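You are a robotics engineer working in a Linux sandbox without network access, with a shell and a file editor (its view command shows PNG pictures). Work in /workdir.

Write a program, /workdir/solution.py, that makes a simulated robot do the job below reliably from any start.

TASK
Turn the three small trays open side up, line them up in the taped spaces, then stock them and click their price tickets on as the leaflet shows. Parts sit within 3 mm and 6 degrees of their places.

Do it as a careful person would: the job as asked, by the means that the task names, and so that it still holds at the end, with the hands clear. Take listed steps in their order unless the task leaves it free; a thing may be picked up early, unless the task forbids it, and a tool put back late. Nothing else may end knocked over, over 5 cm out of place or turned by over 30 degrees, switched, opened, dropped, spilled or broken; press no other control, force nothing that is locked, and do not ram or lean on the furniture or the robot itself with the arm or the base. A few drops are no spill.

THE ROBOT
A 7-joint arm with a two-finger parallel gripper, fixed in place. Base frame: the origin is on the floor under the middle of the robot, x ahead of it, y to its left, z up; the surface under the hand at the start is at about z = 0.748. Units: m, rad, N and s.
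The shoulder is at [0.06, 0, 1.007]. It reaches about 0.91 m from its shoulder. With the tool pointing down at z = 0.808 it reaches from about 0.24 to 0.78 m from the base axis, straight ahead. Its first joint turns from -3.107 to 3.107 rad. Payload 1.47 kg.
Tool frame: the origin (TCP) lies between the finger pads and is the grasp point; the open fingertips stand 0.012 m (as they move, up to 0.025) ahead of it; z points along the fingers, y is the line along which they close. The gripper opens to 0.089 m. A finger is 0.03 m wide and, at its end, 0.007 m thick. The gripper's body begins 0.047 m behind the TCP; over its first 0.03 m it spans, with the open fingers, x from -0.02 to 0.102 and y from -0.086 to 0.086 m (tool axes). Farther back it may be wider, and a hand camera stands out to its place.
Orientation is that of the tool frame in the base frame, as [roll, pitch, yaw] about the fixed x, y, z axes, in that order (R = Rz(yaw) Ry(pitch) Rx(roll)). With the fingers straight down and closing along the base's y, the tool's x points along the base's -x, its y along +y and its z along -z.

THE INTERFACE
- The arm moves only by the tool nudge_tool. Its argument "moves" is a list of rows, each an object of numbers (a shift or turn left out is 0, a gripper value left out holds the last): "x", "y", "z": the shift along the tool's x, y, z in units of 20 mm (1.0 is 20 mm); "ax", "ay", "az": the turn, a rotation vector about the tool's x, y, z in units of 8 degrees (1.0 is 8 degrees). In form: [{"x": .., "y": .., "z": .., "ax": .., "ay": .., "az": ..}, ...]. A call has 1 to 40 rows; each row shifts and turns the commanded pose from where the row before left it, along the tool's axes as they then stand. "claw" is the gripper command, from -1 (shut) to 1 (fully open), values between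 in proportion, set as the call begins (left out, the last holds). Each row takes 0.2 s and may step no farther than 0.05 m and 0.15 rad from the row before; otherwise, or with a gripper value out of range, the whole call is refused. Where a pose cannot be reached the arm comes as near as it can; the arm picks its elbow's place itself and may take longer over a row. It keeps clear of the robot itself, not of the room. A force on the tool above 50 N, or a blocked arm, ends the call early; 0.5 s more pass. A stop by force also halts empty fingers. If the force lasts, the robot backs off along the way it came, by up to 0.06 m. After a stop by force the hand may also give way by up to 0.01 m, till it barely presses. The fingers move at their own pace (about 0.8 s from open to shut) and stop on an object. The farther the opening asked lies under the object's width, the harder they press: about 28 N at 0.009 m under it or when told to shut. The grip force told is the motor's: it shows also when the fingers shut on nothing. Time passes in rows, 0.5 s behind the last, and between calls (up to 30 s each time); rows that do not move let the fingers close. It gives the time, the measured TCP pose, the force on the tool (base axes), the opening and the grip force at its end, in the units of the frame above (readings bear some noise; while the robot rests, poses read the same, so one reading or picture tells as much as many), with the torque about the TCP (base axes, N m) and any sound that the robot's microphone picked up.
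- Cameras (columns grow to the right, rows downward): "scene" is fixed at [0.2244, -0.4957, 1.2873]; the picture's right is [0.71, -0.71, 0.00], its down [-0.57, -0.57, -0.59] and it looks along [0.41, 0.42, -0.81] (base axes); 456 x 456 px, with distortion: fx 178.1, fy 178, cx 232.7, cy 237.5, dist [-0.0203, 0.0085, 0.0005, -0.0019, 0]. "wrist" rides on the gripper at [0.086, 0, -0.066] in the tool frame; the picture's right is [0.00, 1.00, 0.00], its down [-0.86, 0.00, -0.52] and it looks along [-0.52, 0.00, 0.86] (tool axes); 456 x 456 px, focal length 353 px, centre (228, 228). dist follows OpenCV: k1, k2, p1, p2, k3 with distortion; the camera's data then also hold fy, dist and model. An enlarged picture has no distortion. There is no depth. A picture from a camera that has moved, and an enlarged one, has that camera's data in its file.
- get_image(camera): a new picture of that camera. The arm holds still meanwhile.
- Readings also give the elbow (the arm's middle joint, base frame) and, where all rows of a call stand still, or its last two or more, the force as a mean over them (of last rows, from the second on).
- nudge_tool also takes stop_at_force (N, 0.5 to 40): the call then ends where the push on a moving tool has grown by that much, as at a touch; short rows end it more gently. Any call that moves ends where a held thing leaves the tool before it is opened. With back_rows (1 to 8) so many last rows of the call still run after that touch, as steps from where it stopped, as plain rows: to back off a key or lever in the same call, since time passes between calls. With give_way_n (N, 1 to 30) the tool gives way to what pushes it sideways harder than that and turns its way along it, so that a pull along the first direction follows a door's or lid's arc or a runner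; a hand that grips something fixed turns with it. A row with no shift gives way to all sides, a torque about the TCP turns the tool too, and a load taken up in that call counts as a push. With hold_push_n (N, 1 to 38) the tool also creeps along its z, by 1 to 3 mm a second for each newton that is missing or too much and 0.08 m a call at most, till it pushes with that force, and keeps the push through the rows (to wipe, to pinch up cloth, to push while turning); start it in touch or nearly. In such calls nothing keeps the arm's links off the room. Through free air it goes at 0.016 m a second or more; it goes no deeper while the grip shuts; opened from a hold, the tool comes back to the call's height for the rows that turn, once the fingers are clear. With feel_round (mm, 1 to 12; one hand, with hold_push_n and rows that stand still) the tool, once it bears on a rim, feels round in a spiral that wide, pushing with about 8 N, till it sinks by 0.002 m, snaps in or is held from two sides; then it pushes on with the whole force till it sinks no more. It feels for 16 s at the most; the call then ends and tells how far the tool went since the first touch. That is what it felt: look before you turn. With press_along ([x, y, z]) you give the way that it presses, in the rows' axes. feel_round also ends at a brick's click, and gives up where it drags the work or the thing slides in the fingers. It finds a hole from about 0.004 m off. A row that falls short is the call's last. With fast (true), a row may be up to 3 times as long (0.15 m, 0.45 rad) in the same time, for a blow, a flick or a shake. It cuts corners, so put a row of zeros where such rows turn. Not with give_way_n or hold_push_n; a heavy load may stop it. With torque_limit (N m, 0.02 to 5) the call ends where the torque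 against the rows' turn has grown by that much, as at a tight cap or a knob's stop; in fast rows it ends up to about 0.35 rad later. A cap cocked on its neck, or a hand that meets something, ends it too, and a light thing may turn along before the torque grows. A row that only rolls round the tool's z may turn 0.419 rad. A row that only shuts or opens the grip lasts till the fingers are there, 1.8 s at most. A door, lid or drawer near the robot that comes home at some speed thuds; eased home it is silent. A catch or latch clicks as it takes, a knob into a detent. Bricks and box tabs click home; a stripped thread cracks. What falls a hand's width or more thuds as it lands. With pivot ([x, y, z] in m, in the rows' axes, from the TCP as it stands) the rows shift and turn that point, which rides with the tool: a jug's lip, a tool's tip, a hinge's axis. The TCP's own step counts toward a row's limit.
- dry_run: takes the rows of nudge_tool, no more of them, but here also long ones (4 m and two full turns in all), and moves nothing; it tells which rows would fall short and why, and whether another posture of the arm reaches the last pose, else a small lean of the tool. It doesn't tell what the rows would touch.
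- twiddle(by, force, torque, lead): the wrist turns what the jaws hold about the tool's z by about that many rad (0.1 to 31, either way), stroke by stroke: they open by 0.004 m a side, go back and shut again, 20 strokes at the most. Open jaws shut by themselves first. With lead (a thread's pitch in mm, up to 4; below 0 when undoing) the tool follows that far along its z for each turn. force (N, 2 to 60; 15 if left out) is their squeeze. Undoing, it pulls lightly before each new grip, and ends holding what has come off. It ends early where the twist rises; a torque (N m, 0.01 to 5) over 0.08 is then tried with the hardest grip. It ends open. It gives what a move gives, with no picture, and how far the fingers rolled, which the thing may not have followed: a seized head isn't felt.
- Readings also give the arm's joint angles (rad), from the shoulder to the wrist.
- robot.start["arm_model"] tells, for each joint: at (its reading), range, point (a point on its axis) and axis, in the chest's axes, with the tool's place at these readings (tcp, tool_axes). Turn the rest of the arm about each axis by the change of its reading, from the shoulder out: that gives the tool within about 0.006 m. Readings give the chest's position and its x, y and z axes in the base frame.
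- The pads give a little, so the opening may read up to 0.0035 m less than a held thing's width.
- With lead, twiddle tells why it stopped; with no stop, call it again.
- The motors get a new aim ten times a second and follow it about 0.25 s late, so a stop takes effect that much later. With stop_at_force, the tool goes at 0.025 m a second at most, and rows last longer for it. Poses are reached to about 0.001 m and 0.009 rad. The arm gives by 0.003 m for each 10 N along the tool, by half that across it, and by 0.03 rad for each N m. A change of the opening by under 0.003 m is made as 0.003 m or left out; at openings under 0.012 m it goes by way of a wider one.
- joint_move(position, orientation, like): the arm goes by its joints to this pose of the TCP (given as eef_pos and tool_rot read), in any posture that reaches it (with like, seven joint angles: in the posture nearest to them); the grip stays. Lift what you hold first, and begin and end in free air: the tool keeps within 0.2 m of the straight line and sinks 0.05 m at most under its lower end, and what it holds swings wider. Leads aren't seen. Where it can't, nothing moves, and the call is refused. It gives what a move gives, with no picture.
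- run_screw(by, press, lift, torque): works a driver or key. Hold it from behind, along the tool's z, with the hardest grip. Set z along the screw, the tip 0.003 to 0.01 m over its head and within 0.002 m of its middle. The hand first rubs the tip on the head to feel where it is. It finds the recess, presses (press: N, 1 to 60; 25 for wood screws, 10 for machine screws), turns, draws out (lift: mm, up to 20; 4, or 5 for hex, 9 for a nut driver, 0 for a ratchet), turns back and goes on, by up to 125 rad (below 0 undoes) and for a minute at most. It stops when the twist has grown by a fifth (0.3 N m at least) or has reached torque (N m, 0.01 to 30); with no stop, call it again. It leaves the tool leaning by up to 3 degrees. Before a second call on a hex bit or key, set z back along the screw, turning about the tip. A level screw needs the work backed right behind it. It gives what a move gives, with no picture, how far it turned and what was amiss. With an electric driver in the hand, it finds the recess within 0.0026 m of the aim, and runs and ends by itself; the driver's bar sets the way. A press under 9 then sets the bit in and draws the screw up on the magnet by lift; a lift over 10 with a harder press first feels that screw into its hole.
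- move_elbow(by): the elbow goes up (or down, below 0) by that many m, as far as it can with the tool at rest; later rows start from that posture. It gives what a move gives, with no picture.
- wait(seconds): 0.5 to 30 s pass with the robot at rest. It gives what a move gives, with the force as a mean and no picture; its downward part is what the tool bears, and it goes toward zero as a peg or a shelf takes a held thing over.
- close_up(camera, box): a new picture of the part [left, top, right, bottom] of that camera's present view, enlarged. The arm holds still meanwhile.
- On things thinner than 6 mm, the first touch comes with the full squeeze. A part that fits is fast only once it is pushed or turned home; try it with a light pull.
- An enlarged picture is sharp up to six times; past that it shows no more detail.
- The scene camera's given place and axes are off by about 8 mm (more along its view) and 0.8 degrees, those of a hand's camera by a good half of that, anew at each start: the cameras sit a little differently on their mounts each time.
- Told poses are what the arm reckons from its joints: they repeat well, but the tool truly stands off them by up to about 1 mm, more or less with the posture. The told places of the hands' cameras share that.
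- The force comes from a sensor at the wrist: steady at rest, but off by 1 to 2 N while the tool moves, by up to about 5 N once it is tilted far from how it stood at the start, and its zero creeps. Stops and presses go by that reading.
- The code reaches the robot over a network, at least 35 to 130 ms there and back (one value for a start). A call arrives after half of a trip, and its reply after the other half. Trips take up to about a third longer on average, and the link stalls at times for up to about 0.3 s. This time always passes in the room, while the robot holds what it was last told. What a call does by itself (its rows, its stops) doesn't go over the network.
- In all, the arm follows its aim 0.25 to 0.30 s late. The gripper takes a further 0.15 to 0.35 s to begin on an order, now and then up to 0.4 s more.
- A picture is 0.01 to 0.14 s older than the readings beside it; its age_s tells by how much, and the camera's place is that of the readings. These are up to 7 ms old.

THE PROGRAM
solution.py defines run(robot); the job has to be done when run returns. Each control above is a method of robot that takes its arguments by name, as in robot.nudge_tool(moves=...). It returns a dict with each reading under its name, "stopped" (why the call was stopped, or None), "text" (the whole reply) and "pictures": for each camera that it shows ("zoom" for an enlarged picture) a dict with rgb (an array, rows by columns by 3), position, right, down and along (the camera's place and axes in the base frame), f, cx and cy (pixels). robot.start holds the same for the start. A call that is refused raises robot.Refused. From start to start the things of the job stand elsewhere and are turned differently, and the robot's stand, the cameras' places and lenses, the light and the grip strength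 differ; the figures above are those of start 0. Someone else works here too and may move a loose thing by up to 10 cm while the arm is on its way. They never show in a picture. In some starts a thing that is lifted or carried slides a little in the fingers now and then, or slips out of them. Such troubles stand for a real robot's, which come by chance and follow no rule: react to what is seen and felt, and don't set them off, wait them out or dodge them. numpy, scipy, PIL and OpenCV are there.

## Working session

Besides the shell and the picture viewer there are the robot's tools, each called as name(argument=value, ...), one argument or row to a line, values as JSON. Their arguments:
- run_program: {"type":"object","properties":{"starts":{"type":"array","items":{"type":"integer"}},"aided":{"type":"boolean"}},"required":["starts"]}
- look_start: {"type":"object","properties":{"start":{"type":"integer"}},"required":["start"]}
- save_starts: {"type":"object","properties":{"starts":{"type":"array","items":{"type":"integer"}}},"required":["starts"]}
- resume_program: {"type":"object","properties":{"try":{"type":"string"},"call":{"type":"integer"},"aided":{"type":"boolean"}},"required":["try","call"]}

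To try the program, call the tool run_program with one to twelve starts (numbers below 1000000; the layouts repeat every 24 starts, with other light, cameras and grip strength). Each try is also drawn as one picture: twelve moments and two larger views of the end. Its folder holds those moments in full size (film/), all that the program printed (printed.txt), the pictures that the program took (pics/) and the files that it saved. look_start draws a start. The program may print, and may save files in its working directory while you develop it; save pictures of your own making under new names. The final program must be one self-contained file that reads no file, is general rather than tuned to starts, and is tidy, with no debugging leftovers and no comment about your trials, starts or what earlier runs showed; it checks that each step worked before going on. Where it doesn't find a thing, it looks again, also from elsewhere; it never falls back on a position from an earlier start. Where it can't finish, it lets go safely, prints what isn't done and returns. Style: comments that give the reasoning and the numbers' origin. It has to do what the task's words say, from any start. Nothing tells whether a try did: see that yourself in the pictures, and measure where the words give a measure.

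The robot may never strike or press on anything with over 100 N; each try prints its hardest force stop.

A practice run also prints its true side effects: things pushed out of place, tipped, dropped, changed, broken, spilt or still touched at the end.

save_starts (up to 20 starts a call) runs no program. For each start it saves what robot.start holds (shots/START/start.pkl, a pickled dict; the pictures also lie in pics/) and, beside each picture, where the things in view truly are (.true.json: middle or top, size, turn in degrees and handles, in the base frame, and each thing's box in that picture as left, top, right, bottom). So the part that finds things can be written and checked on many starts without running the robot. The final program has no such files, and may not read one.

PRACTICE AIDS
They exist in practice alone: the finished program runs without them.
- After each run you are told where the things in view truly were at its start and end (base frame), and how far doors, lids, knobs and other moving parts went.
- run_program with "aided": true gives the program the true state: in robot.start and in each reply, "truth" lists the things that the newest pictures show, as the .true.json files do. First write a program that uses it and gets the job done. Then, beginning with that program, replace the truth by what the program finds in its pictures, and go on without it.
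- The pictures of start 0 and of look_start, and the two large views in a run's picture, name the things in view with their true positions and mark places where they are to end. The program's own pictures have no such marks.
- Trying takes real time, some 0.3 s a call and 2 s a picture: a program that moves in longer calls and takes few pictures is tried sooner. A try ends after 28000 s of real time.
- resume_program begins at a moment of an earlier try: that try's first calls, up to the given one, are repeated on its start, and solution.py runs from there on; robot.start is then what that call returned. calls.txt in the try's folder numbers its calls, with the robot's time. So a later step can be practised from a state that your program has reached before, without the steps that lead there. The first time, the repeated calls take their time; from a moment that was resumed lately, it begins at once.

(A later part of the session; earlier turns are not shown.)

run_program(
  starts=[40,41,59,42,43,48,49,51,53,54,55,56],
)

```text
start 40: the program ran to its end; ended at 2719 s after 1879 calls; force stops 0; side effects: none; picture: runs/065_start40/film.png
truly, at the start (base frame, m): 
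truly, at the end (base frame, m): small basket tray middle [0.4, 0.433, 0.786], turned -90.0 degrees; small basket tray middle [0.4, 0.195, 0.786], turned -90.0 degrees; small basket tray middle [0.4, -0.043, 0.786], turned -90.0 degrees; dish bar pack middle [0.399, 0.375, 0.779], turned 0.0 degrees; dish bar pack middle [0.401, 0.491, 0.779], turned 0.0 degrees; dish bar pack middle [0.401, 0.433, 0.779], turned 0.0 degrees; scrub pad pack middle [0.401, 0.253, 0.786], turned 0.0 degrees; scrub pad pack middle [0.399, 0.137, 0.786], turned 0.0 degrees; scrub pad pack middle [0.399, 0.195, 0.786], turned 0.0 degrees; laundry bar pack middle [0.401, 0.014, 0.782], turned 0.0 degrees; laundry bar pack middle [0.401, -0.101, 0.782], turned 0.0 degrees; laundry bar pack middle [0.401, -0.043, 0.782], turned -1.0 degrees; price ticket middle [0.275, 0.433, 0.781], turned -90.0 degrees; price ticket middle [0.275, 0.195, 0.781], turned -90.0 degrees; price ticket middle [0.275, -0.043, 0.781], turned -90.0 degrees
Trying to stock the yellow cartons: injected drop.
Trying to stock the yellow cartons: injected drop.
Trying to click the green ticket on: stopped in row 1: the held thing left the tool; the commanded pose is now the measured one.
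Trying to click the green ticket on: injected drop.
Trying to click the green ticket on: injected drop.
Trying to click the green ticket on: stopped in row 1: the held thing left the tool; the commanded pose is now the measured one.
Trying to click the blue ticket on: injected drop.
All done.

start 41: the program ran to its end; ended at 2244 s after 1661 calls; force stops 0; side effects: none; picture: runs/065_start41/film.png
truly, at the start (base frame, m): 
truly, at the end (base frame, m): small basket tray middle [0.451, 0.183, 0.786], turned -90.0 degrees; small basket tray middle [0.451, -0.055, 0.786], turned -90.0 degrees; small basket tray middle [0.451, -0.293, 0.786], turned -90.0 degrees; scrub pad pack middle [0.451, -0.056, 0.786], turned 0.0 degrees; scrub pad pack middle [0.45, -0.114, 0.786], turned 0.0 degrees; laundry bar pack middle [0.45, -0.235, 0.782], turned 0.0 degrees; laundry bar pack middle [0.451, -0.293, 0.782], turned 0.0 degrees; laundry bar pack middle [0.451, -0.351, 0.782], turned -2.0 degrees; price ticket middle [0.325, 0.183, 0.781], turned -90.0 degrees; price ticket middle [0.325, -0.055, 0.781], turned -90.0 degrees; price ticket middle [0.325, -0.293, 0.781], turned -90.0 degrees
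Trying to slide the tray for the blue cartons up to the studs: the fingers found nothing to press on.
Trying to stock the yellow cartons: injected drop.
Trying to stock the blue cartons: injected drop.
Trying to click the green ticket on: injected drop.
Trying to click the green ticket on: injected drop.
Trying to click the green ticket on: the green ticket doesn't find its studs.
Trying to click the yellow ticket on: injected drop.
Trying to click the yellow ticket on: stopped in row 5: the held thing left the tool; the commanded pose is now the measured one.
All done.

start 59: the program ran to its end; ended at 2006 s after 1413 calls; force stops 0; side effects: none; picture: runs/065_start59/film.png
truly, at the start (base frame, m): 
truly, at the end (base frame, m): small basket tray middle [0.45, -0.005, 0.786], turned -90.0 degrees; small basket tray middle [0.45, -0.243, 0.786], turned -90.0 degrees; scrub pad pack middle [0.45, -0.006, 0.786], turned 0.0 degrees; scrub pad pack middle [0.45, 0.053, 0.786], turned 0.0 degrees; scrub pad pack middle [0.451, -0.063, 0.786], turned 0.0 degrees; laundry bar pack middle [0.451, -0.186, 0.782], turned 0.0 degrees; laundry bar pack middle [0.451, -0.302, 0.782], turned 0.0 degrees; laundry bar pack middle [0.451, -0.244, 0.782], turned 0.0 degrees; price ticket middle [0.325, 0.233, 0.781], turned -90.0 degrees; price ticket middle [0.325, -0.005, 0.781], turned -90.0 degrees; price ticket middle [0.325, -0.243, 0.781], turned -90.0 degrees
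Trying to click the yellow ticket on: injected drop.
Trying to click the yellow ticket on: injected drop.
Trying to click the yellow ticket on: injected drop.
All done.

start 42: the program ran to its end; ended at 1600 s after 1177 calls; force stops 0; side effects: none; picture: runs/065_start42/film.png
truly, at the start (base frame, m): 
truly, at the end (base frame, m): small basket tray middle [0.499, 0.184, 0.786], turned -90.0 degrees; small basket tray middle [0.499, -0.055, 0.786], turned -90.0 degrees; small basket tray middle [0.5, -0.294, 0.786], turned -90.0 degrees; scrub pad pack middle [0.5, -0.055, 0.786], turned 0.0 degrees; scrub pad pack middle [0.5, 0.003, 0.786], turned 0.0 degrees; scrub pad pack middle [0.499, -0.113, 0.786], turned 0.0 degrees; laundry bar pack middle [0.5, -0.351, 0.782], turned 0.0 degrees; laundry bar pack middle [0.499, -0.236, 0.782], turned 0.0 degrees; laundry bar pack middle [0.5, -0.293, 0.782], turned 0.0 degrees; price ticket middle [0.375, -0.055, 0.781], turned -90.0 degrees; price ticket middle [0.375, -0.293, 0.781], turned -90.0 degrees
Trying to stock the yellow cartons: injected drop.
Trying to stock the blue cartons: injected drop.
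Trying to click the yellow ticket on: stopped in row 5: the held thing left the tool; the commanded pose is now the measured one.
All done.

start 43: the program ran to its end; ended at 3009 s after 2245 calls; force stops 0; side effects: row ticket dish on the floor; picture: runs/065_start43/film.png
truly, at the start (base frame, m): 
truly, at the end (base frame, m): small basket tray middle [0.45, 0.132, 0.786], turned -90.0 degrees; small basket tray middle [0.449, -0.104, 0.786], turned -90.0 degrees; small basket tray middle [0.45, -0.343, 0.786], turned -90.0 degrees; dish bar pack middle [0.45, 0.191, 0.779], turned 0.0 degrees; dish bar pack middle [0.45, 0.133, 0.779], turned 0.0 degrees; dish bar pack middle [0.449, 0.075, 0.779], turned 0.0 degrees; scrub pad pack middle [0.449, -0.104, 0.786], turned 0.0 degrees; scrub pad pack middle [0.451, -0.047, 0.786], turned 0.0 degrees; scrub pad pack middle [0.45, -0.162, 0.786], turned 0.0 degrees; laundry bar pack middle [0.451, -0.401, 0.782], turned 0.0 degrees; laundry bar pack middle [0.45, -0.342, 0.782], turned 0.0 degrees; laundry bar pack middle [0.451, -0.285, 0.782], turned 0.0 degrees; price ticket middle [0.088, -0.292, 0.007], turned 145.0 degrees; price ticket middle [0.629, -0.597, 0.747], turned 79.0 degrees; price ticket middle [0.694, -0.521, 0.747], turned 104.0 degrees; leaflet middle [0.836, -0.09, 0.873], turned -91.0 degrees
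Trying to stock the green cartons: injected drop.
Trying to stock the yellow cartons: injected drop.
Trying to stock the yellow cartons: injected drop.
Trying to stock the blue cartons: the fingers missed the blue carton.
Trying to click the green ticket on: injected drop.
Trying to click the green ticket on: the green ticket isn't to be found.
Trying to click the green ticket on: the green ticket isn't to be found.
Trying to click the green ticket on: the green ticket isn't to be found.
Trying to click the green ticket on: the green ticket isn't to be found.
Trying to click the green ticket on: the green ticket isn't to be found.
Trying to click the green ticket on: the green ticket isn't where it was.
time is up

start 48: the program ran to its end; ended at 1898 s after 1325 calls; force stops 0; side effects: none; picture: runs/065_start48/film.png
truly, at the start (base frame, m): 
truly, at the end (base frame, m): small basket tray middle [0.399, 0.134, 0.786], turned -90.0 degrees; small basket tray middle [0.399, -0.104, 0.786], turned -90.0 degrees; small basket tray middle [0.399, -0.343, 0.786], turned -90.0 degrees; dish bar pack middle [0.398, 0.134, 0.779], turned 0.0 degrees; dish bar pack middle [0.399, 0.076, 0.779], turned 0.0 degrees; scrub pad pack middle [0.401, -0.105, 0.786], turned 0.0 degrees; scrub pad pack middle [0.399, -0.046, 0.786], turned 0.0 degrees; scrub pad pack middle [0.399, -0.162, 0.786], turned 0.0 degrees; laundry bar pack middle [0.399, -0.4, 0.782], turned 0.0 degrees; laundry bar pack middle [0.399, -0.284, 0.782], turned 0.0 degrees; laundry bar pack middle [0.4, -0.342, 0.782], turned 0.0 degrees; price ticket middle [0.275, 0.133, 0.781], turned -90.0 degrees; price ticket middle [0.275, -0.105, 0.781], turned -90.0 degrees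; price ticket middle [0.275, -0.343, 0.781], turned -90.0 degrees
Trying to stock the green cartons: injected drop.
Trying to stock the green cartons: the green carton met something.
Trying to stock the green cartons: stopped in row 4: the held thing left the tool; the commanded pose is now the measured one.
Trying to stock the yellow cartons: the yellow carton has slipped.
Trying to click the green ticket on: injected drop.
All done.

start 49: the program ran to its end; ended at 1927 s after 1408 calls; force stops 0; side effects: none; picture: runs/065_start49/film.png
truly, at the start (base frame, m): 
truly, at the end (base frame, m): small basket tray middle [0.4, 0.232, 0.786], turned -90.0 degrees; small basket tray middle [0.401, -0.005, 0.786], turned -90.0 degrees; small basket tray middle [0.401, -0.243, 0.786], turned -90.0 degrees; dish bar pack middle [0.4, 0.291, 0.779], turned 0.0 degrees; dish bar pack middle [0.401, 0.234, 0.779], turned 0.0 degrees; dish bar pack middle [0.4, 0.175, 0.779], turned 0.0 degrees; scrub pad pack middle [0.401, -0.004, 0.786], turned 0.0 degrees; scrub pad pack middle [0.4, 0.054, 0.786], turned 0.0 degrees; scrub pad pack middle [0.401, -0.062, 0.786], turned 0.0 degrees; laundry bar pack middle [0.402, -0.3, 0.782], turned 0.0 degrees; laundry bar pack middle [0.402, -0.184, 0.782], turned 0.0 degrees; laundry bar pack middle [0.401, -0.243, 0.782], turned 0.0 degrees; price ticket middle [0.275, 0.233, 0.781], turned -90.0 degrees; price ticket middle [0.275, -0.243, 0.781], turned -90.0 degrees
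Trying to stock the yellow cartons: injected drop.
Trying to stock the yellow cartons: the yellow carton met something.
Trying to click the green ticket on: injected drop.
Trying to click the yellow ticket on: the held thing left the tool; the commanded pose is now the measured one.
All done.

start 51: the program ran to its end; ended at 1976 s after 1415 calls; force stops 0; side effects: none; picture: runs/065_start51/film.png
truly, at the start (base frame, m): 
truly, at the end (base frame, m): small basket tray middle [0.451, 0.183, 0.786], turned -90.0 degrees; small basket tray middle [0.451, -0.054, 0.786], turned -90.0 degrees; small basket tray middle [0.451, -0.293, 0.786], turned -90.0 degrees; dish bar pack middle [0.45, 0.125, 0.779], turned 0.0 degrees; scrub pad pack middle [0.45, -0.054, 0.786], turned 0.0 degrees; scrub pad pack middle [0.45, 0.004, 0.786], turned 0.0 degrees; scrub pad pack middle [0.451, -0.112, 0.786], turned 0.0 degrees; laundry bar pack middle [0.451, -0.35, 0.782], turned 0.0 degrees; laundry bar pack middle [0.451, -0.235, 0.782], turned 1.0 degrees; laundry bar pack middle [0.451, -0.292, 0.782], turned 0.0 degrees; price ticket middle [0.325, -0.055, 0.781], turned -90.0 degrees; price ticket middle [0.325, -0.293, 0.781], turned -90.0 degrees
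Trying to stock the green cartons: injected drop.
Trying to stock the yellow cartons: injected drop.
Trying to click the yellow ticket on: injected drop.
All done.

start 53: the program ran to its end; ended at 2122 s after 1560 calls; force stops 0; side effects: none; picture: runs/065_start53/film.png
truly, at the start (base frame, m): 
truly, at the end (base frame, m): small basket tray middle [0.399, 0.084, 0.786], turned -90.0 degrees; small basket tray middle [0.399, -0.155, 0.786], turned -90.0 degrees; small basket tray middle [0.401, -0.394, 0.786], turned -90.0 degrees; dish bar pack middle [0.399, 0.084, 0.779], turned 0.0 degrees; dish bar pack middle [0.4, 0.025, 0.779], turned 0.0 degrees; dish bar pack middle [0.399, 0.142, 0.779], turned 0.0 degrees; scrub pad pack middle [0.4, -0.154, 0.786], turned 0.0 degrees; scrub pad pack middle [0.399, -0.097, 0.786], turned 0.0 degrees; scrub pad pack middle [0.4, -0.213, 0.786], turned 0.0 degrees; laundry bar pack middle [0.401, -0.451, 0.782], turned 0.0 degrees; laundry bar pack middle [0.4, -0.336, 0.782], turned 0.0 degrees; laundry bar pack middle [0.401, -0.393, 0.782], turned 0.0 degrees; price ticket middle [0.275, 0.083, 0.781], turned -90.0 degrees; price ticket middle [0.275, -0.155, 0.781], turned -90.0 degrees; price ticket middle [0.275, -0.393, 0.781], turned -90.0 degrees
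Trying to stock the green cartons: injected drop.
Trying to stock the yellow cartons: injected drop.
Trying to stock the blue cartons: injected drop.
Trying to click the green ticket on: injected drop.
Trying to click the green ticket on: injected drop.
Trying to click the green ticket on: injected drop.
All done.

start 54: the program ran to its end; ended at 2557 s after 1833 calls; force stops 0; side effects: none; picture: runs/065_start54/film.png
truly, at the start (base frame, m): 
truly, at the end (base frame, m): small basket tray middle [0.399, 0.232, 0.786], turned -90.0 degrees; small basket tray middle [0.399, -0.005, 0.786], turned -90.0 degrees; small basket tray middle [0.4, -0.244, 0.786], turned -90.0 degrees; dish bar pack middle [0.4, 0.232, 0.779], turned 0.0 degrees; dish bar pack middle [0.399, 0.29, 0.779], turned 0.0 degrees; dish bar pack middle [0.399, 0.174, 0.779], turned 0.0 degrees; scrub pad pack middle [0.4, -0.063, 0.786], turned 0.0 degrees; scrub pad pack middle [0.4, -0.006, 0.786], turned 0.0 degrees; scrub pad pack middle [0.4, 0.052, 0.786], turned 0.0 degrees; laundry bar pack middle [0.401, -0.187, 0.782], turned 0.0 degrees; laundry bar pack middle [0.401, -0.244, 0.782], turned 0.0 degrees; laundry bar pack middle [0.4, -0.303, 0.782], turned 0.0 degrees; price ticket middle [0.275, 0.233, 0.781], turned -90.0 degrees; price ticket middle [0.275, -0.243, 0.781], turned -90.0 degrees
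Trying to stock the green cartons: the held thing left the tool; the commanded pose is now the measured one.
Trying to stock the yellow cartons: injected drop.
Trying to stock the yellow cartons: injected drop.
Trying to stock the blue cartons: injected drop.
Trying to click the green ticket on: the held thing left the tool; the commanded pose is now the measured one.
Trying to click the blue ticket on: injected drop.
Trying to click the blue ticket on: injected drop.
Trying to click the blue ticket on: injected drop.
All done.

start 55: the program ran to its end; ended at 3002 s after 2208 calls; force stops 0; side effects: none; picture: runs/065_start55/film.png
truly, at the start (base frame, m): 
truly, at the end (base frame, m): small basket tray middle [0.45, 0.133, 0.786], turned -90.0 degrees; small basket tray middle [0.444, -0.114, 0.786], turned -90.0 degrees; small basket tray middle [0.449, -0.345, 0.786], turned -90.0 degrees; dish bar pack middle [0.45, 0.134, 0.779], turned 0.0 degrees; dish bar pack middle [0.45, 0.191, 0.779], turned 0.0 degrees; dish bar pack middle [0.553, 0.011, 0.777], turned 7.0 degrees; scrub pad pack middle [0.66, -0.157, 0.767], turned -4.0 degrees; scrub pad pack middle [0.658, -0.237, 0.767], turned 0.0 degrees; scrub pad pack middle [0.663, -0.323, 0.767], turned -15.0 degrees; laundry bar pack middle [0.669, 0.367, 0.763], turned -84.0 degrees; laundry bar pack middle [0.654, 0.263, 0.763], turned 177.0 degrees; laundry bar pack middle [0.647, 0.152, 0.763], turned -17.0 degrees; price ticket middle [0.635, -0.578, 0.747], turned 71.0 degrees; price ticket middle [0.644, -0.404, 0.747], turned 174.0 degrees; price ticket middle [0.713, -0.475, 0.747], turned -168.0 degrees; leaflet middle [0.835, -0.071, 0.873], turned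 -89.0 degrees
Trying to stock the green cartons: injected drop.
Trying to stock the green cartons: a green carton isn't to be found.
Trying to stock the green cartons: a green carton isn't to be found.
Trying to stock the green cartons: a green carton isn't to be found.
Trying to stock the green cartons: a green carton isn't to be found.
Trying to stock the green cartons: a green carton isn't to be found.
Trying to stock the green cartons: a green carton isn't to be found.
Trying to stock the green cartons: a green carton isn't to be found.
time is up

start 56: the program ran to its end; ended at 2450 s after 1690 calls; force stops 0; side effects: none; picture: runs/065_start56/film.png
truly, at the start (base frame, m): 
truly, at the end (base frame, m): small basket tray middle [0.4, 0.333, 0.786], turned -90.0 degrees; small basket tray middle [0.4, 0.095, 0.786], turned -90.0 degrees; small basket tray middle [0.4, -0.143, 0.786], turned -90.0 degrees; dish bar pack middle [0.399, 0.276, 0.779], turned 0.0 degrees; dish bar pack middle [0.4, 0.392, 0.779], turned 0.0 degrees; dish bar pack middle [0.4, 0.334, 0.779], turned 0.0 degrees; scrub pad pack middle [0.57, 0.176, 0.767], turned 30.0 degrees; scrub pad pack middle [0.57, 0.297, 0.767], turned 0.0 degrees; scrub pad pack middle [0.605, 0.056, 0.767], turned 0.0 degrees; laundry bar pack middle [0.41, -0.414, 0.763], turned 0.0 degrees; laundry bar pack middle [0.57, -0.064, 0.763], turned 120.0 degrees; laundry bar pack middle [0.57, -0.304, 0.763], turned 0.0 degrees; price ticket middle [0.275, 0.333, 0.781], turned -90.0 degrees; price ticket middle [0.307, -0.036, 0.763], turned -141.0 degrees; price ticket middle [0.574, -0.203, 0.764], turned -25.0 degrees
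Trying to stock the green cartons: injected drop.
Trying to stock the green cartons: injected drop.
Trying to stock the blue cartons: stopped in row 5: the held thing left the tool; the commanded pose is now the measured one.
Trying to stock the blue cartons: injected drop.
Trying to click the yellow ticket on: injected drop.
Trying to click the yellow ticket on: there is no room for the hand.
Trying to click the yellow ticket on: there is no room for the hand.
Trying to click the yellow ticket on: there is no room for the hand.
Trying to click the yellow ticket on: there is no room for the hand.
Trying to click the yellow ticket on: there is no room for the hand.
Trying to click the yellow ticket on: there is no room for the hand.
Trying to click the yellow ticket on: there is no room for the hand.
Trying to click the yellow ticket on: there is no room for the hand.
Trying to click the yellow ticket on: there is no room for the hand.
Trying to click the yellow ticket on: there is no room for the hand.
Not done: click the yellow ticket on; click the blue ticket on; check the green cartons and their tray; check the yellow cartons and their tray; check the blue cartons and their tray.
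```

```bash
cd /workdir; grep -n "Trying\|MOVE\|DRAG\|examine\|INJECT\|tumbled" runs/065_start55/log.txt | sed -n 4,22p | cut -c1-200; ls runs/065_start55/*.pkl | sed -n '1,400p' | grep "/e" | head -5; grep -n "Trying\|MOVE\|DRAG\|examined\|INJECT" runs/065_start56/log.txt | tail -32 | head -24 | cut -c1-220
```

```text
65:[208 t320 cpu26] INJECT green carton [ 95.  134.2 124. ]
66:[209 t322 cpu26] PRINT Trying to stock the green cartons: injected drop.
68:[227 t346 cpu27] examine green None [] [101.8 115.   19.7]
69:[235 t355 cpu29] tumbled [('c', 0.91), ('c', 0.91), ('c', 0.91), ('c', 0.91), ('c', 0.91)] [0.92, 0.92, 0.86, 0.86, 0.86]
70:[248 t372 cpu30] examine green None [] [219.8 108.9  19.7]
71:[257 t384 cpu31] tumbled [('c', 0.63), ('c', 0.57), ('c', 0.52), ('c', 0.5), ('c', 0.5)] [0.34, 0.4]
72:[278 t412 cpu33] examine green None [] [143.5 126.   19.7]
73:[286 t422 cpu35] tumbled [('c', 0.92), ('c', 0.92), ('c', 0.92), ('c', 0.92), ('c', 0.92)] [0.84, 0.84, 0.84, 0.84, 0.85]
74:[378 t539 cpu42] examine green carton [0.94] [197.8 106.4 -16. ]
76:[378 t539 cpu42] examined green carton up 0.94 [197.7 106.2 -16. ] z [0. 0. 1.] x [ 1. -0.  0.]
77:[390 t556 cpu42] examine green carton [0.94] [186.8 175.7 -16. ]
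79:[390 t556 cpu42] examined green carton up 0.94 [187.  175.1 -16. ] z [0. 0. 1.] x [ 1.  -0.1  0. ]
80:[401 t569 cpu43] examine blue carton [1.0] [197.8 256.6 -16. ]
82:[401 t569 cpu43] examined blue carton up 1.0 [197.2 256.7 -16. ] z [0. 0. 1.] x [ 1.  -0.3  0. ]
83:[414 t587 cpu43] examine blue carton [1.0] [203.5 367.6 -16. ]
85:[414 t587 cpu43] examined blue carton up 1.0 [203.4 367.9 -16. ] z [0. 0. 1.] x [-1.  0.  0.]
86:[426 t604 cpu43] examine yellow carton [1.0] [209.9 -51.7 -16. ]
88:[426 t604 cpu43] examined yellow carton up 1.0 [209.7 -52.1 -16. ] z [0. 0. 1.] x [ 1.  -0.1  0. ]
94:[448 t636 cpu45] MOVE carton green up -> up cost 0.88 grip 0.36 tilt 0.0 0.0 open 55.0 66.0 rooms 0.38 0.08 from [187.4 175.4 -16. ] to [ -0.1 237.8   3. ]
runs/065_start55/e0235.pkl
runs/065_start55/e0257.pkl
runs/065_start55/e0286.pkl
runs/065_start55/e0552.pkl
runs/065_start55/e0572.pkl
327:[1285 t1858 cpu80] examined yellow ticket lying 0.97 [ -93.1 -131.     0. ] z [ 0.6 -0.8 -0.2] x [-0.1  0.2 -1. ]
328:[1285 t1858 cpu82] MOVE carton blue up -> up cost 4.04 grip 0.01 tilt 0.0 0.0 open 43.6 64.0 rooms 3.0 0.2 from [   0.6 -178.9    3. ] to [ 170. -160.  -16.]
334:[1321 t1908 cpu83] examined yellow ticket lying 0.98 [ -92.9 -131.     0. ] z [ 0.6 -0.8 -0.2] x [-0.1  0.2 -1. ]
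335:[1321 t1908 cpu85] MOVE carton yellow up -> up cost 3.16 grip 0.0 tilt 0.0 0.0 open 43.6 64.0 rooms 2.33 0.09 from [  0.7 -57.3   3. ] to [170.  80. -16.]
341:[1359 t1965 cpu86] examined yellow ticket lying 0.96 [ -92.8 -131.     0. ] z [ 0.6 -0.8 -0.2] x [-0.1  0.2 -1. ]
342:[1359 t1965 cpu87] MOVE carton blue up -> up cost 3.52 grip 0.0 tilt 0.0 0.0 open 43.6 64.0 rooms 2.33 0.08 from [   0.1 -236.2    3. ] to [ 170. -400.  -16.]
348:[1395 t2017 cpu88] examined yellow ticket lying 0.98 [ -92.9 -130.9    0. ] z [ 0.6 -0.8 -0.2] x [-0.1  0.2 -1. ]
349:[1395 t2017 cpu89] MOVE carton yellow up -> up cost 3.81 grip 0.0 tilt 0.0 0.0 open 43.6 64.0 rooms 2.68 0.09 from [0.8 0.9 3. ] to [205. -40. -16.]
355:[1434 t2076 cpu90] examined yellow ticket lying 0.96 [ -92.8 -131.1    0. ] z [ 0.6 -0.8 -0.2] x [-0.1  0.2 -1. ]
356:[1434 t2076 cpu90] MOVE carton blue up -> up cost 1.82 grip 0.0 tilt 0.0 0.0 open 53.0 64.0 rooms 0.13 0.08 from [   0.2 -294.3    3. ] to [  10. -510.  -16.]
362:[1470 t2127 cpu91] examined yellow ticket lying 0.97 [ -93.2 -130.9    0. ] z [ 0.6 -0.8 -0.2] x [-0.1  0.2 -1. ]
363:[1470 t2127 cpu92] MOVE carton yellow up -> up cost 1.33 grip 0.0 tilt 0.0 0.0 open 53.0 64.0 rooms 0.23 0.09 from [ 0.4 58.4  3. ] to [170. 200. -16.]
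369:[1508 t2184 cpu93] examined yellow ticket lying 0.99 [ -92.8 -130.9    0. ] z [ 0.6 -0.8 -0.2] x [-0.1  0.2 -1. ]
370:[1508 t2184 cpu93] PRINT Trying to click the yellow ticket on: there is no room for the hand.
373:[1526 t2208 cpu94] examined yellow ticket lying 0.98 [ -93.  -130.8    0. ] z [ 0.6 -0.8 -0.2] x [-0.1  0.2 -1. ]
374:[1526 t2208 cpu94] PRINT Trying to click the yellow ticket on: there is no room for the hand.
377:[1549 t2244 cpu95] examined yellow ticket lying 0.97 [ -93.  -130.9    0. ] z [ 0.6 -0.8 -0.2] x [-0.1  0.2 -1. ]
378:[1549 t2244 cpu95] PRINT Trying to click the yellow ticket on: there is no room for the hand.
381:[1571 t2278 cpu96] examined yellow ticket lying 0.98 [ -93.1 -131.1    0. ] z [ 0.6 -0.8 -0.2] x [-0.1  0.2 -1. ]
382:[1571 t2278 cpu96] PRINT Trying to click the yellow ticket on: there is no room for the hand.
385:[1594 t2314 cpu97] examined yellow ticket lying 0.96 [ -92.8 -130.8    0. ] z [ 0.6 -0.8 -0.2] x [-0.1  0.2 -1. ]
386:[1594 t2314 cpu97] PRINT Trying to click the yellow ticket on: there is no room for the hand.
389:[1617 t2349 cpu98] examined yellow ticket lying 0.97 [ -92.8 -131.2    0. ] z [ 0.6 -0.8 -0.2] x [-0.1  0.2 -1. ]
390:[1617 t2349 cpu98] PRINT Trying to click the yellow ticket on: there is no room for the hand.
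```

View /workdir/runs/065_start55/film.png

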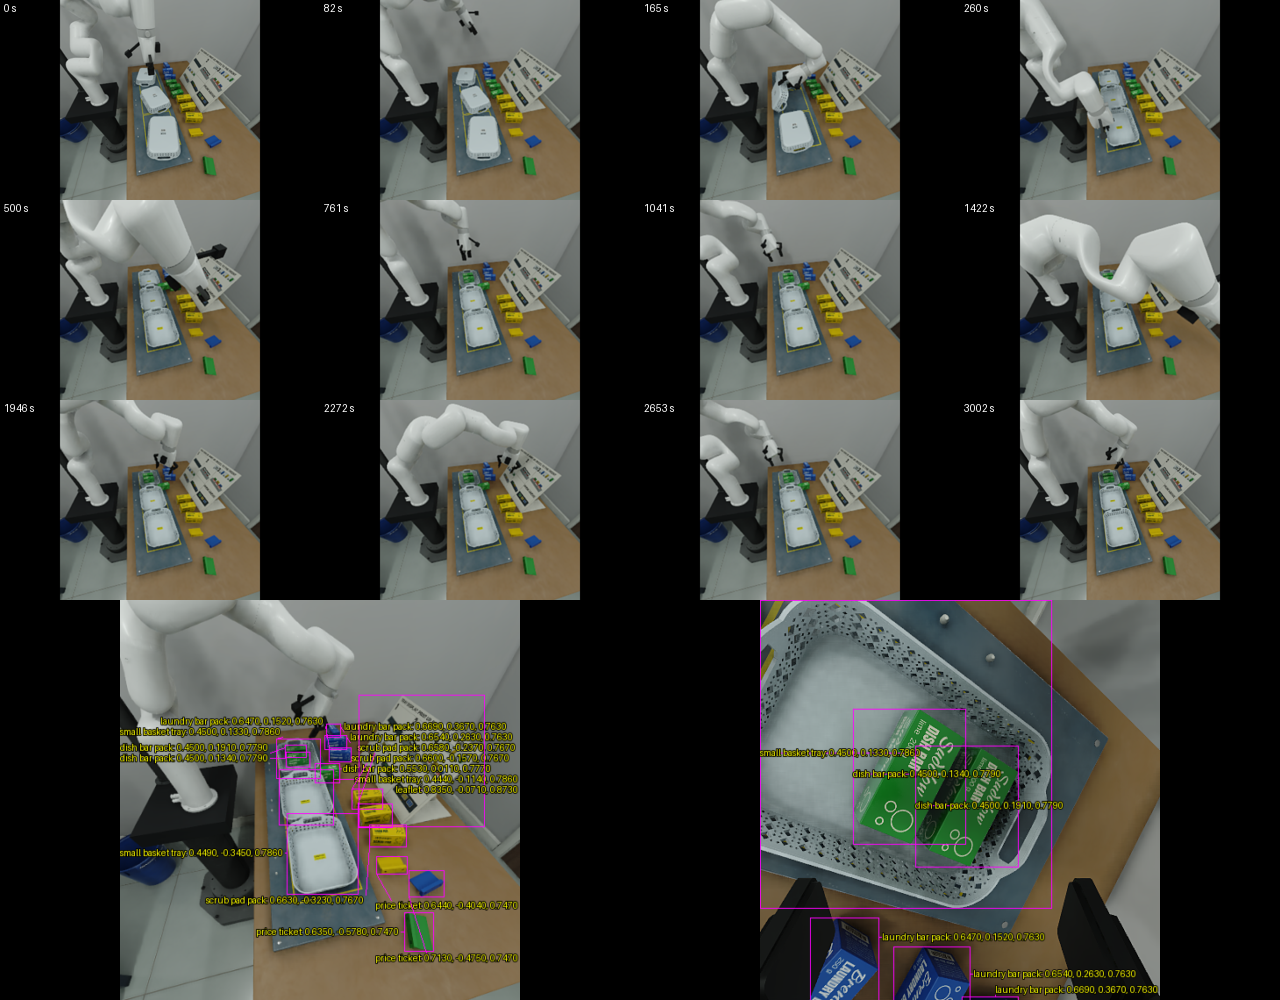

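```bash
cd /workdir; ls; wc -l src/*; ls runs | tail -15
```

```text
data
dev
old
pics
runs
shots
solution.py
src
src_v1
src_v2
src_v3
src_v4
src_v5
src_v6
src_v7
src_v8
start0
tmp
   265 src/a_head.py
   645 src/b_vision.py
   181 src/c_arm.py
   459 src/d_scene.py
   258 src/e_plan.py
   256 src/f_trays.py
   100 src/g_cartons.py
   180 src/h_tickets.py
   172 src/i_mishaps.py
    45 src/z_run.py
  2561 total
063_start139
064_start40
064_start41
065_start40
065_start41
065_start42
065_start43
065_start48
065_start49
065_start51
065_start53
065_start54
065_start55
065_start56
065_start59
```

```bash
cd /workdir; cat src/i_mishaps.py src/z_run.py
```

```text
# ------------------------------------------- things that are out of reach, in the way or askew

def any_grips(thing):
    """Grips from all sides, for a thing that lies anyhow."""
    if thing.kind == "carton":
        return [grip for quarters in range(4)
                for grip in carton_grips(thing, range(-90, 91, 15), (0, 0.03, -0.03), quarters)]
    grips = [replace(grip, tool=spun(Z * half) @ grip.tool)
             for grip in lying_grips() for half in (0, np.pi)]
    for angle, depth in product(np.arange(0, 360, 20) * DEG, (0.010, 0.003)):
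        cost, across, along = 200 * (0.010 - depth), turn(Y * angle) @ Z, turn(X * angle) @ Z
        for height in (0.005, 0.025, 0.042):
            grips += pinch(cost, TICKET_LENGTH, Z * height + depth * across, Y, across)
        for y in (0, 0.025, -0.025):
            for width, height in ((CARD, 0.038), (FOOT_WIDTH, FOOT_HEIGHT / 2)):
                grips += pinch(cost, width, np.array([0, y, height]) + depth * along, X, along)
    return grips


def set_aside(scene, thing, wanted=lambda goal: True):
    """A move that takes a thing to a free spot as it is, or None. One that is askew is let go
    just over the bench, and falls as it will."""
    if thing.state != "askew":
        grips = (carton_grips(thing) if thing.kind == "carton"
                 else standing_grips() if thing.state == "up" else lying_grips())
        move = plan_move(scene, thing, grips, free_goals(scene, thing, thing.state), wanted)
        if move:
            return move
    under, goals = np.r_[thing.centre[:2], np.vstack(thing.parts())[:, 2].min()], []
    for fall in (0.001, 0.008, 0.016):
        lie = shifted(thing.body, fall * Z - under)
        goals += [replace(goal, cost=goal.cost + 200 * fall)
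                  for goal in free_goals(scene, thing, "askew", lie)]
    return plan_move(scene, thing, any_grips(thing), goals, wanted)


def make_room(scene, solid, gap, *but):
    """Sets the nearest loose thing that is within `gap` of a solid down on a free spot. One that is
    wedged in is slid out, or else the next thing has to go: up to a carton's pitch farther, or two
    in a tray."""
    def distance(thing):
        return thing.solid.spacing(solid, 1)

    for thing in sorted(scene.loose(*but), key=distance):
        if distance(thing) < gap + CARTON_PITCH * (2 if scene.tray_at(thing.place) else 1):
            move = set_aside(scene, thing, lambda goal: distance(goal.thing) > gap + CARTON_PITCH)
            if move:
                carry(scene, move)
            if move or distance(thing) < gap and drag(scene, thing):
                return
    raise Trouble("there is no room for the hand")


def press_and_slide(arm, start, end, force):
    """Presses the fingertips on what is at `start`, and takes it along by their friction."""
    arm.slide(shifted(start, 0.015 * Z))
    if arm.slide(shifted(start, 0.003 * Z), step=0.003, stop_at_force=5):
        raise Trouble("the fingers met something too early")
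    depth, free = 0.0, arm.force[2]
    for _ in range(4):      # the arm gives by 0.3 mm for each newton
        depth += min(0.003, 0.0003 * (1.6 * force - arm.force[2] + free))
        arm.slide(shifted(start, -depth * Z), step=0.003)
        LOG('pressed', depth * 1e3, (arm.tool - start)[:3, 3] * 1e3, arm.force)
        if arm.force[2] - free > force:
            break
    else:
        raise Trouble("the fingers found nothing to press on")
    arm.slide(shifted(end, -depth * Z), step=0.012)
    LOG('dragged', (arm.tool - end)[:3, 3] * 1e3, arm.force)
    arm.slide(shifted(end, 0.07 * Z))


def slides(scene, thing):
    """Ways to slide a thing to where it is nearer or has more room, best first: where the fingers
    press, the way it goes, and how far the hand leans."""
    corners, tray = np.vstack(thing.parts()), scene.tray_at(thing.place)
    around = [other.solid for other in scene.things if other is not thing]
    around = [solid.above(corners[:, 2].min() + 0.004)
              for solid in around + [scene.ground + scene.walls]]
    raised = sum(around, Solid())

    def awkward(solid):
        middle = solid.frames[0, :3, 3]
        radius = np.linalg.norm((middle - scene.arm.model.shoulder)[:2])
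        return (30 * max(0, abs(radius - 0.5) - 0.2)
                + 60 * sum(0.025 - solid.spacing(other, 0.025) for other in around)
                + (15 * np.linalg.norm((middle - tray.place)[:2]) if tray else 0))

    # The fingers press on a carton's upper face or on a lying ticket's card.
    if thing.kind == "carton":
        face = flat(*thing.centre[:2], corners[:, 2].max(), yaw_of(thing.frame))
        spots = lattice((0, 0.03, -0.03), (0, 0.010, -0.010), 0)
    else:
        face, spots = thing.body, lattice(-CARD / 2, (0, 0.02, -0.02), (0.028, 0.040))
    trials = []
    for azimuth, length in product(np.arange(0, 360, 30) * DEG, (0.015, 0.03, 0.05, 0.08)):
        way = length * heading(yaw_of(thing.frame) + azimuth)
        swept = thing.solid.moved([pose(part * way) for part in (0.25, 0.5, 0.75, 1)])
        gain = awkward(thing.solid) - awkward(thing.solid.moved(pose(way))) - 5 * length
        level = all(scene.floor(corner + way) == scene.floor(thing.place) for corner in corners)
        if gain > 0.2 and level and swept.spacing(raised) > min(0.004, thing.solid.spacing(raised)):
            for spot, lean in product(spots.reshape(-1, 3), (0, 15, 30, 40, 50)):
                # A carton that is pulled across tips, unless the fingers press on its rear side.
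                across = np.sin(azimuth) * (thing.kind == "carton")
                cost = (lean / 60 + 15 * np.hypot(*spot[:2]) + abs(across) + 60 * across * spot[1]
                        - gain + scene.whim())
                trials.append((cost, apply(face, spot), way, lean * DEG))
    return [trial[1:] for trial in sorted(trials, key=lambda trial: trial[0])]


def drag(scene, thing):
    """Slides a thing that lies flat under the fingertips, if there is a way."""
    on_long_face = thing.kind == "carton" and np.abs(thing.body[2, 1:3]).max() > np.cos(5 * DEG)
    if not on_long_face and thing.state != "lying":
        return False
    arm, gap, outward = scene.arm, 0.014, scene.outward(thing.place)
    sideways = heading(outward + np.pi / 2)
    for spot, way, lean in slides(scene, thing):
        z = leaned(-Z, outward, -lean)
        lower_edge = np.cross(sideways, z) * FINGER_HALF * (lean > 0)
        start = tool_pose(spot - lower_edge - z * fingertip(gap), -sideways, z)
        path = [shifted(start, by) for by in (0.07 * Z, 0 * Z, way / 2, way, way + 0.07 * Z)]
        postures = scene.posture_for(path, hand(gap), scene.obstacles(thing), 0.002)
        if postures is not None and hand(gap).moved(start).spacing(thing.solid) > -0.002:
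            LOG('DRAG', str(thing), 'way', way * 1e3, 'lean', lean / DEG, 'spot', apply(inverse(thing.body), spot) * 1e3)
            scene.travel(path[0], postures[0])
            arm.grip(gap)
            scene.renew(thing, replace(thing, frame=shifted(thing.frame, way), new=True))
            press_and_slide(arm, start, shifted(start, way), 3)
            scene.look(thing.place + way, 0.35)
            return True
    return False


def advance(scene, thing, move):
    """Makes the move. If none was found, the thing is slid out, or else a neighbour set aside."""
    if move:
        carry(scene, move)
    elif not drag(scene, thing):
        make_room(scene, thing.solid, 0.04, thing)


def right_up(scene, thing):
    """Stands a thing that is askew on a free spot. If the hand can't turn it so far, a ticket is
    laid down, and a carton stood on its end, from where it can be taken by any two sides."""
    grips = any_grips(thing)
    move = plan_move(scene, thing, grips, free_goals(scene, thing, "up"))
    if not move and thing.kind == "ticket":
        move = plan_move(scene, thing, grips, free_goals(scene, thing, "lying"))
    elif not move:
        middle = Z * CARTON[thing.colour][0] / 2
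        ends = [pose(middle, turn(Y * side * np.pi / 2)) @ pose(-thing.middle) for side in (1, -1)]
        goals = [goal for lie in ends for goal in free_goals(scene, thing, "askew", lie)]
        can_lay = can_take(scene, carton_grips(thing, (-45, 45), (0.03, -0.03)), thing)
        move = plan_move(scene, thing, grips, goals, can_lay)
    advance(scene, thing, move or set_aside(scene, thing))


def clear_up(scene):
    """Finds what has slipped, and rights all that lies askew, from the top down."""
    lost, scene.taken = scene.taken, None
    if lost:
        scene.search(lost.colour, lambda: lost.kind not in scene.missing(lost.colour))
    for _ in range(6):
        scene.make_sure([thing for thing in scene.loose() if thing.new])
        askew = [thing for thing in scene.loose() if thing.state == "askew"]
        if not askew:
            return
        right_up(scene, max(askew, key=lambda thing: thing.centre[2]))
    raise Trouble("something stays askew")
# ------------------------------------------------------------------------------------- the job

TRIES = 10      # for a step, with no move made in between; three times as many in all


def steps(scene):
    """The job's steps in their order: what each is to do, and the function that does it. The outer
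    trays make room first, and the middle one is turned first."""
    listed = [("find the plate", scene.get_bearings), ("look over the bench", scene.survey)]
    for words, step, colours in (
            ("slide the tray for the {} cartons up to the studs", stage_tray,
             ("green", "blue", "yellow")),
            ("turn the tray for the {} cartons", turn_tray, ("yellow", "green", "blue")),
            ("line up the tray for the {} cartons", line_up_tray, SPACES),
            ("stock the {} cartons", stock_tray, SPACES),
            ("click the {} ticket on", fit_ticket, SPACES),
            ("check the {} cartons and their tray", partial(stock_tray, allowed=0.0022), SPACES)):
        listed += [(words.format(colour), partial(step, scene, colour)) for colour in colours]
    return listed


def attempt(scene, words, step):
    """Gives whether the step got done. A picture with too little in it may make a fit raise an
    error; that is met like any other trouble, by backing off and looking again."""
    for _ in range(3 * TRIES):
        try:
            LOG('STEP', words)
            step()
            scene.failures, scene.botched = 0, []
            return True
        except (Trouble, ValueError, IndexError, cv2.error) as trouble:
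            print(f"Trying to {words}: {trouble}.")
            scene.failures += 1
            scene.back_off()
            if scene.failures == TRIES:
                break
    return False


def run(robot):
    scene = Scene(Arm(robot))
    left = steps(scene)
    while left and attempt(scene, *left[0]):
        left.pop(0)
    print("Not done: " + "; ".join(words for words, _ in left) + "." if left else "All done.")
```

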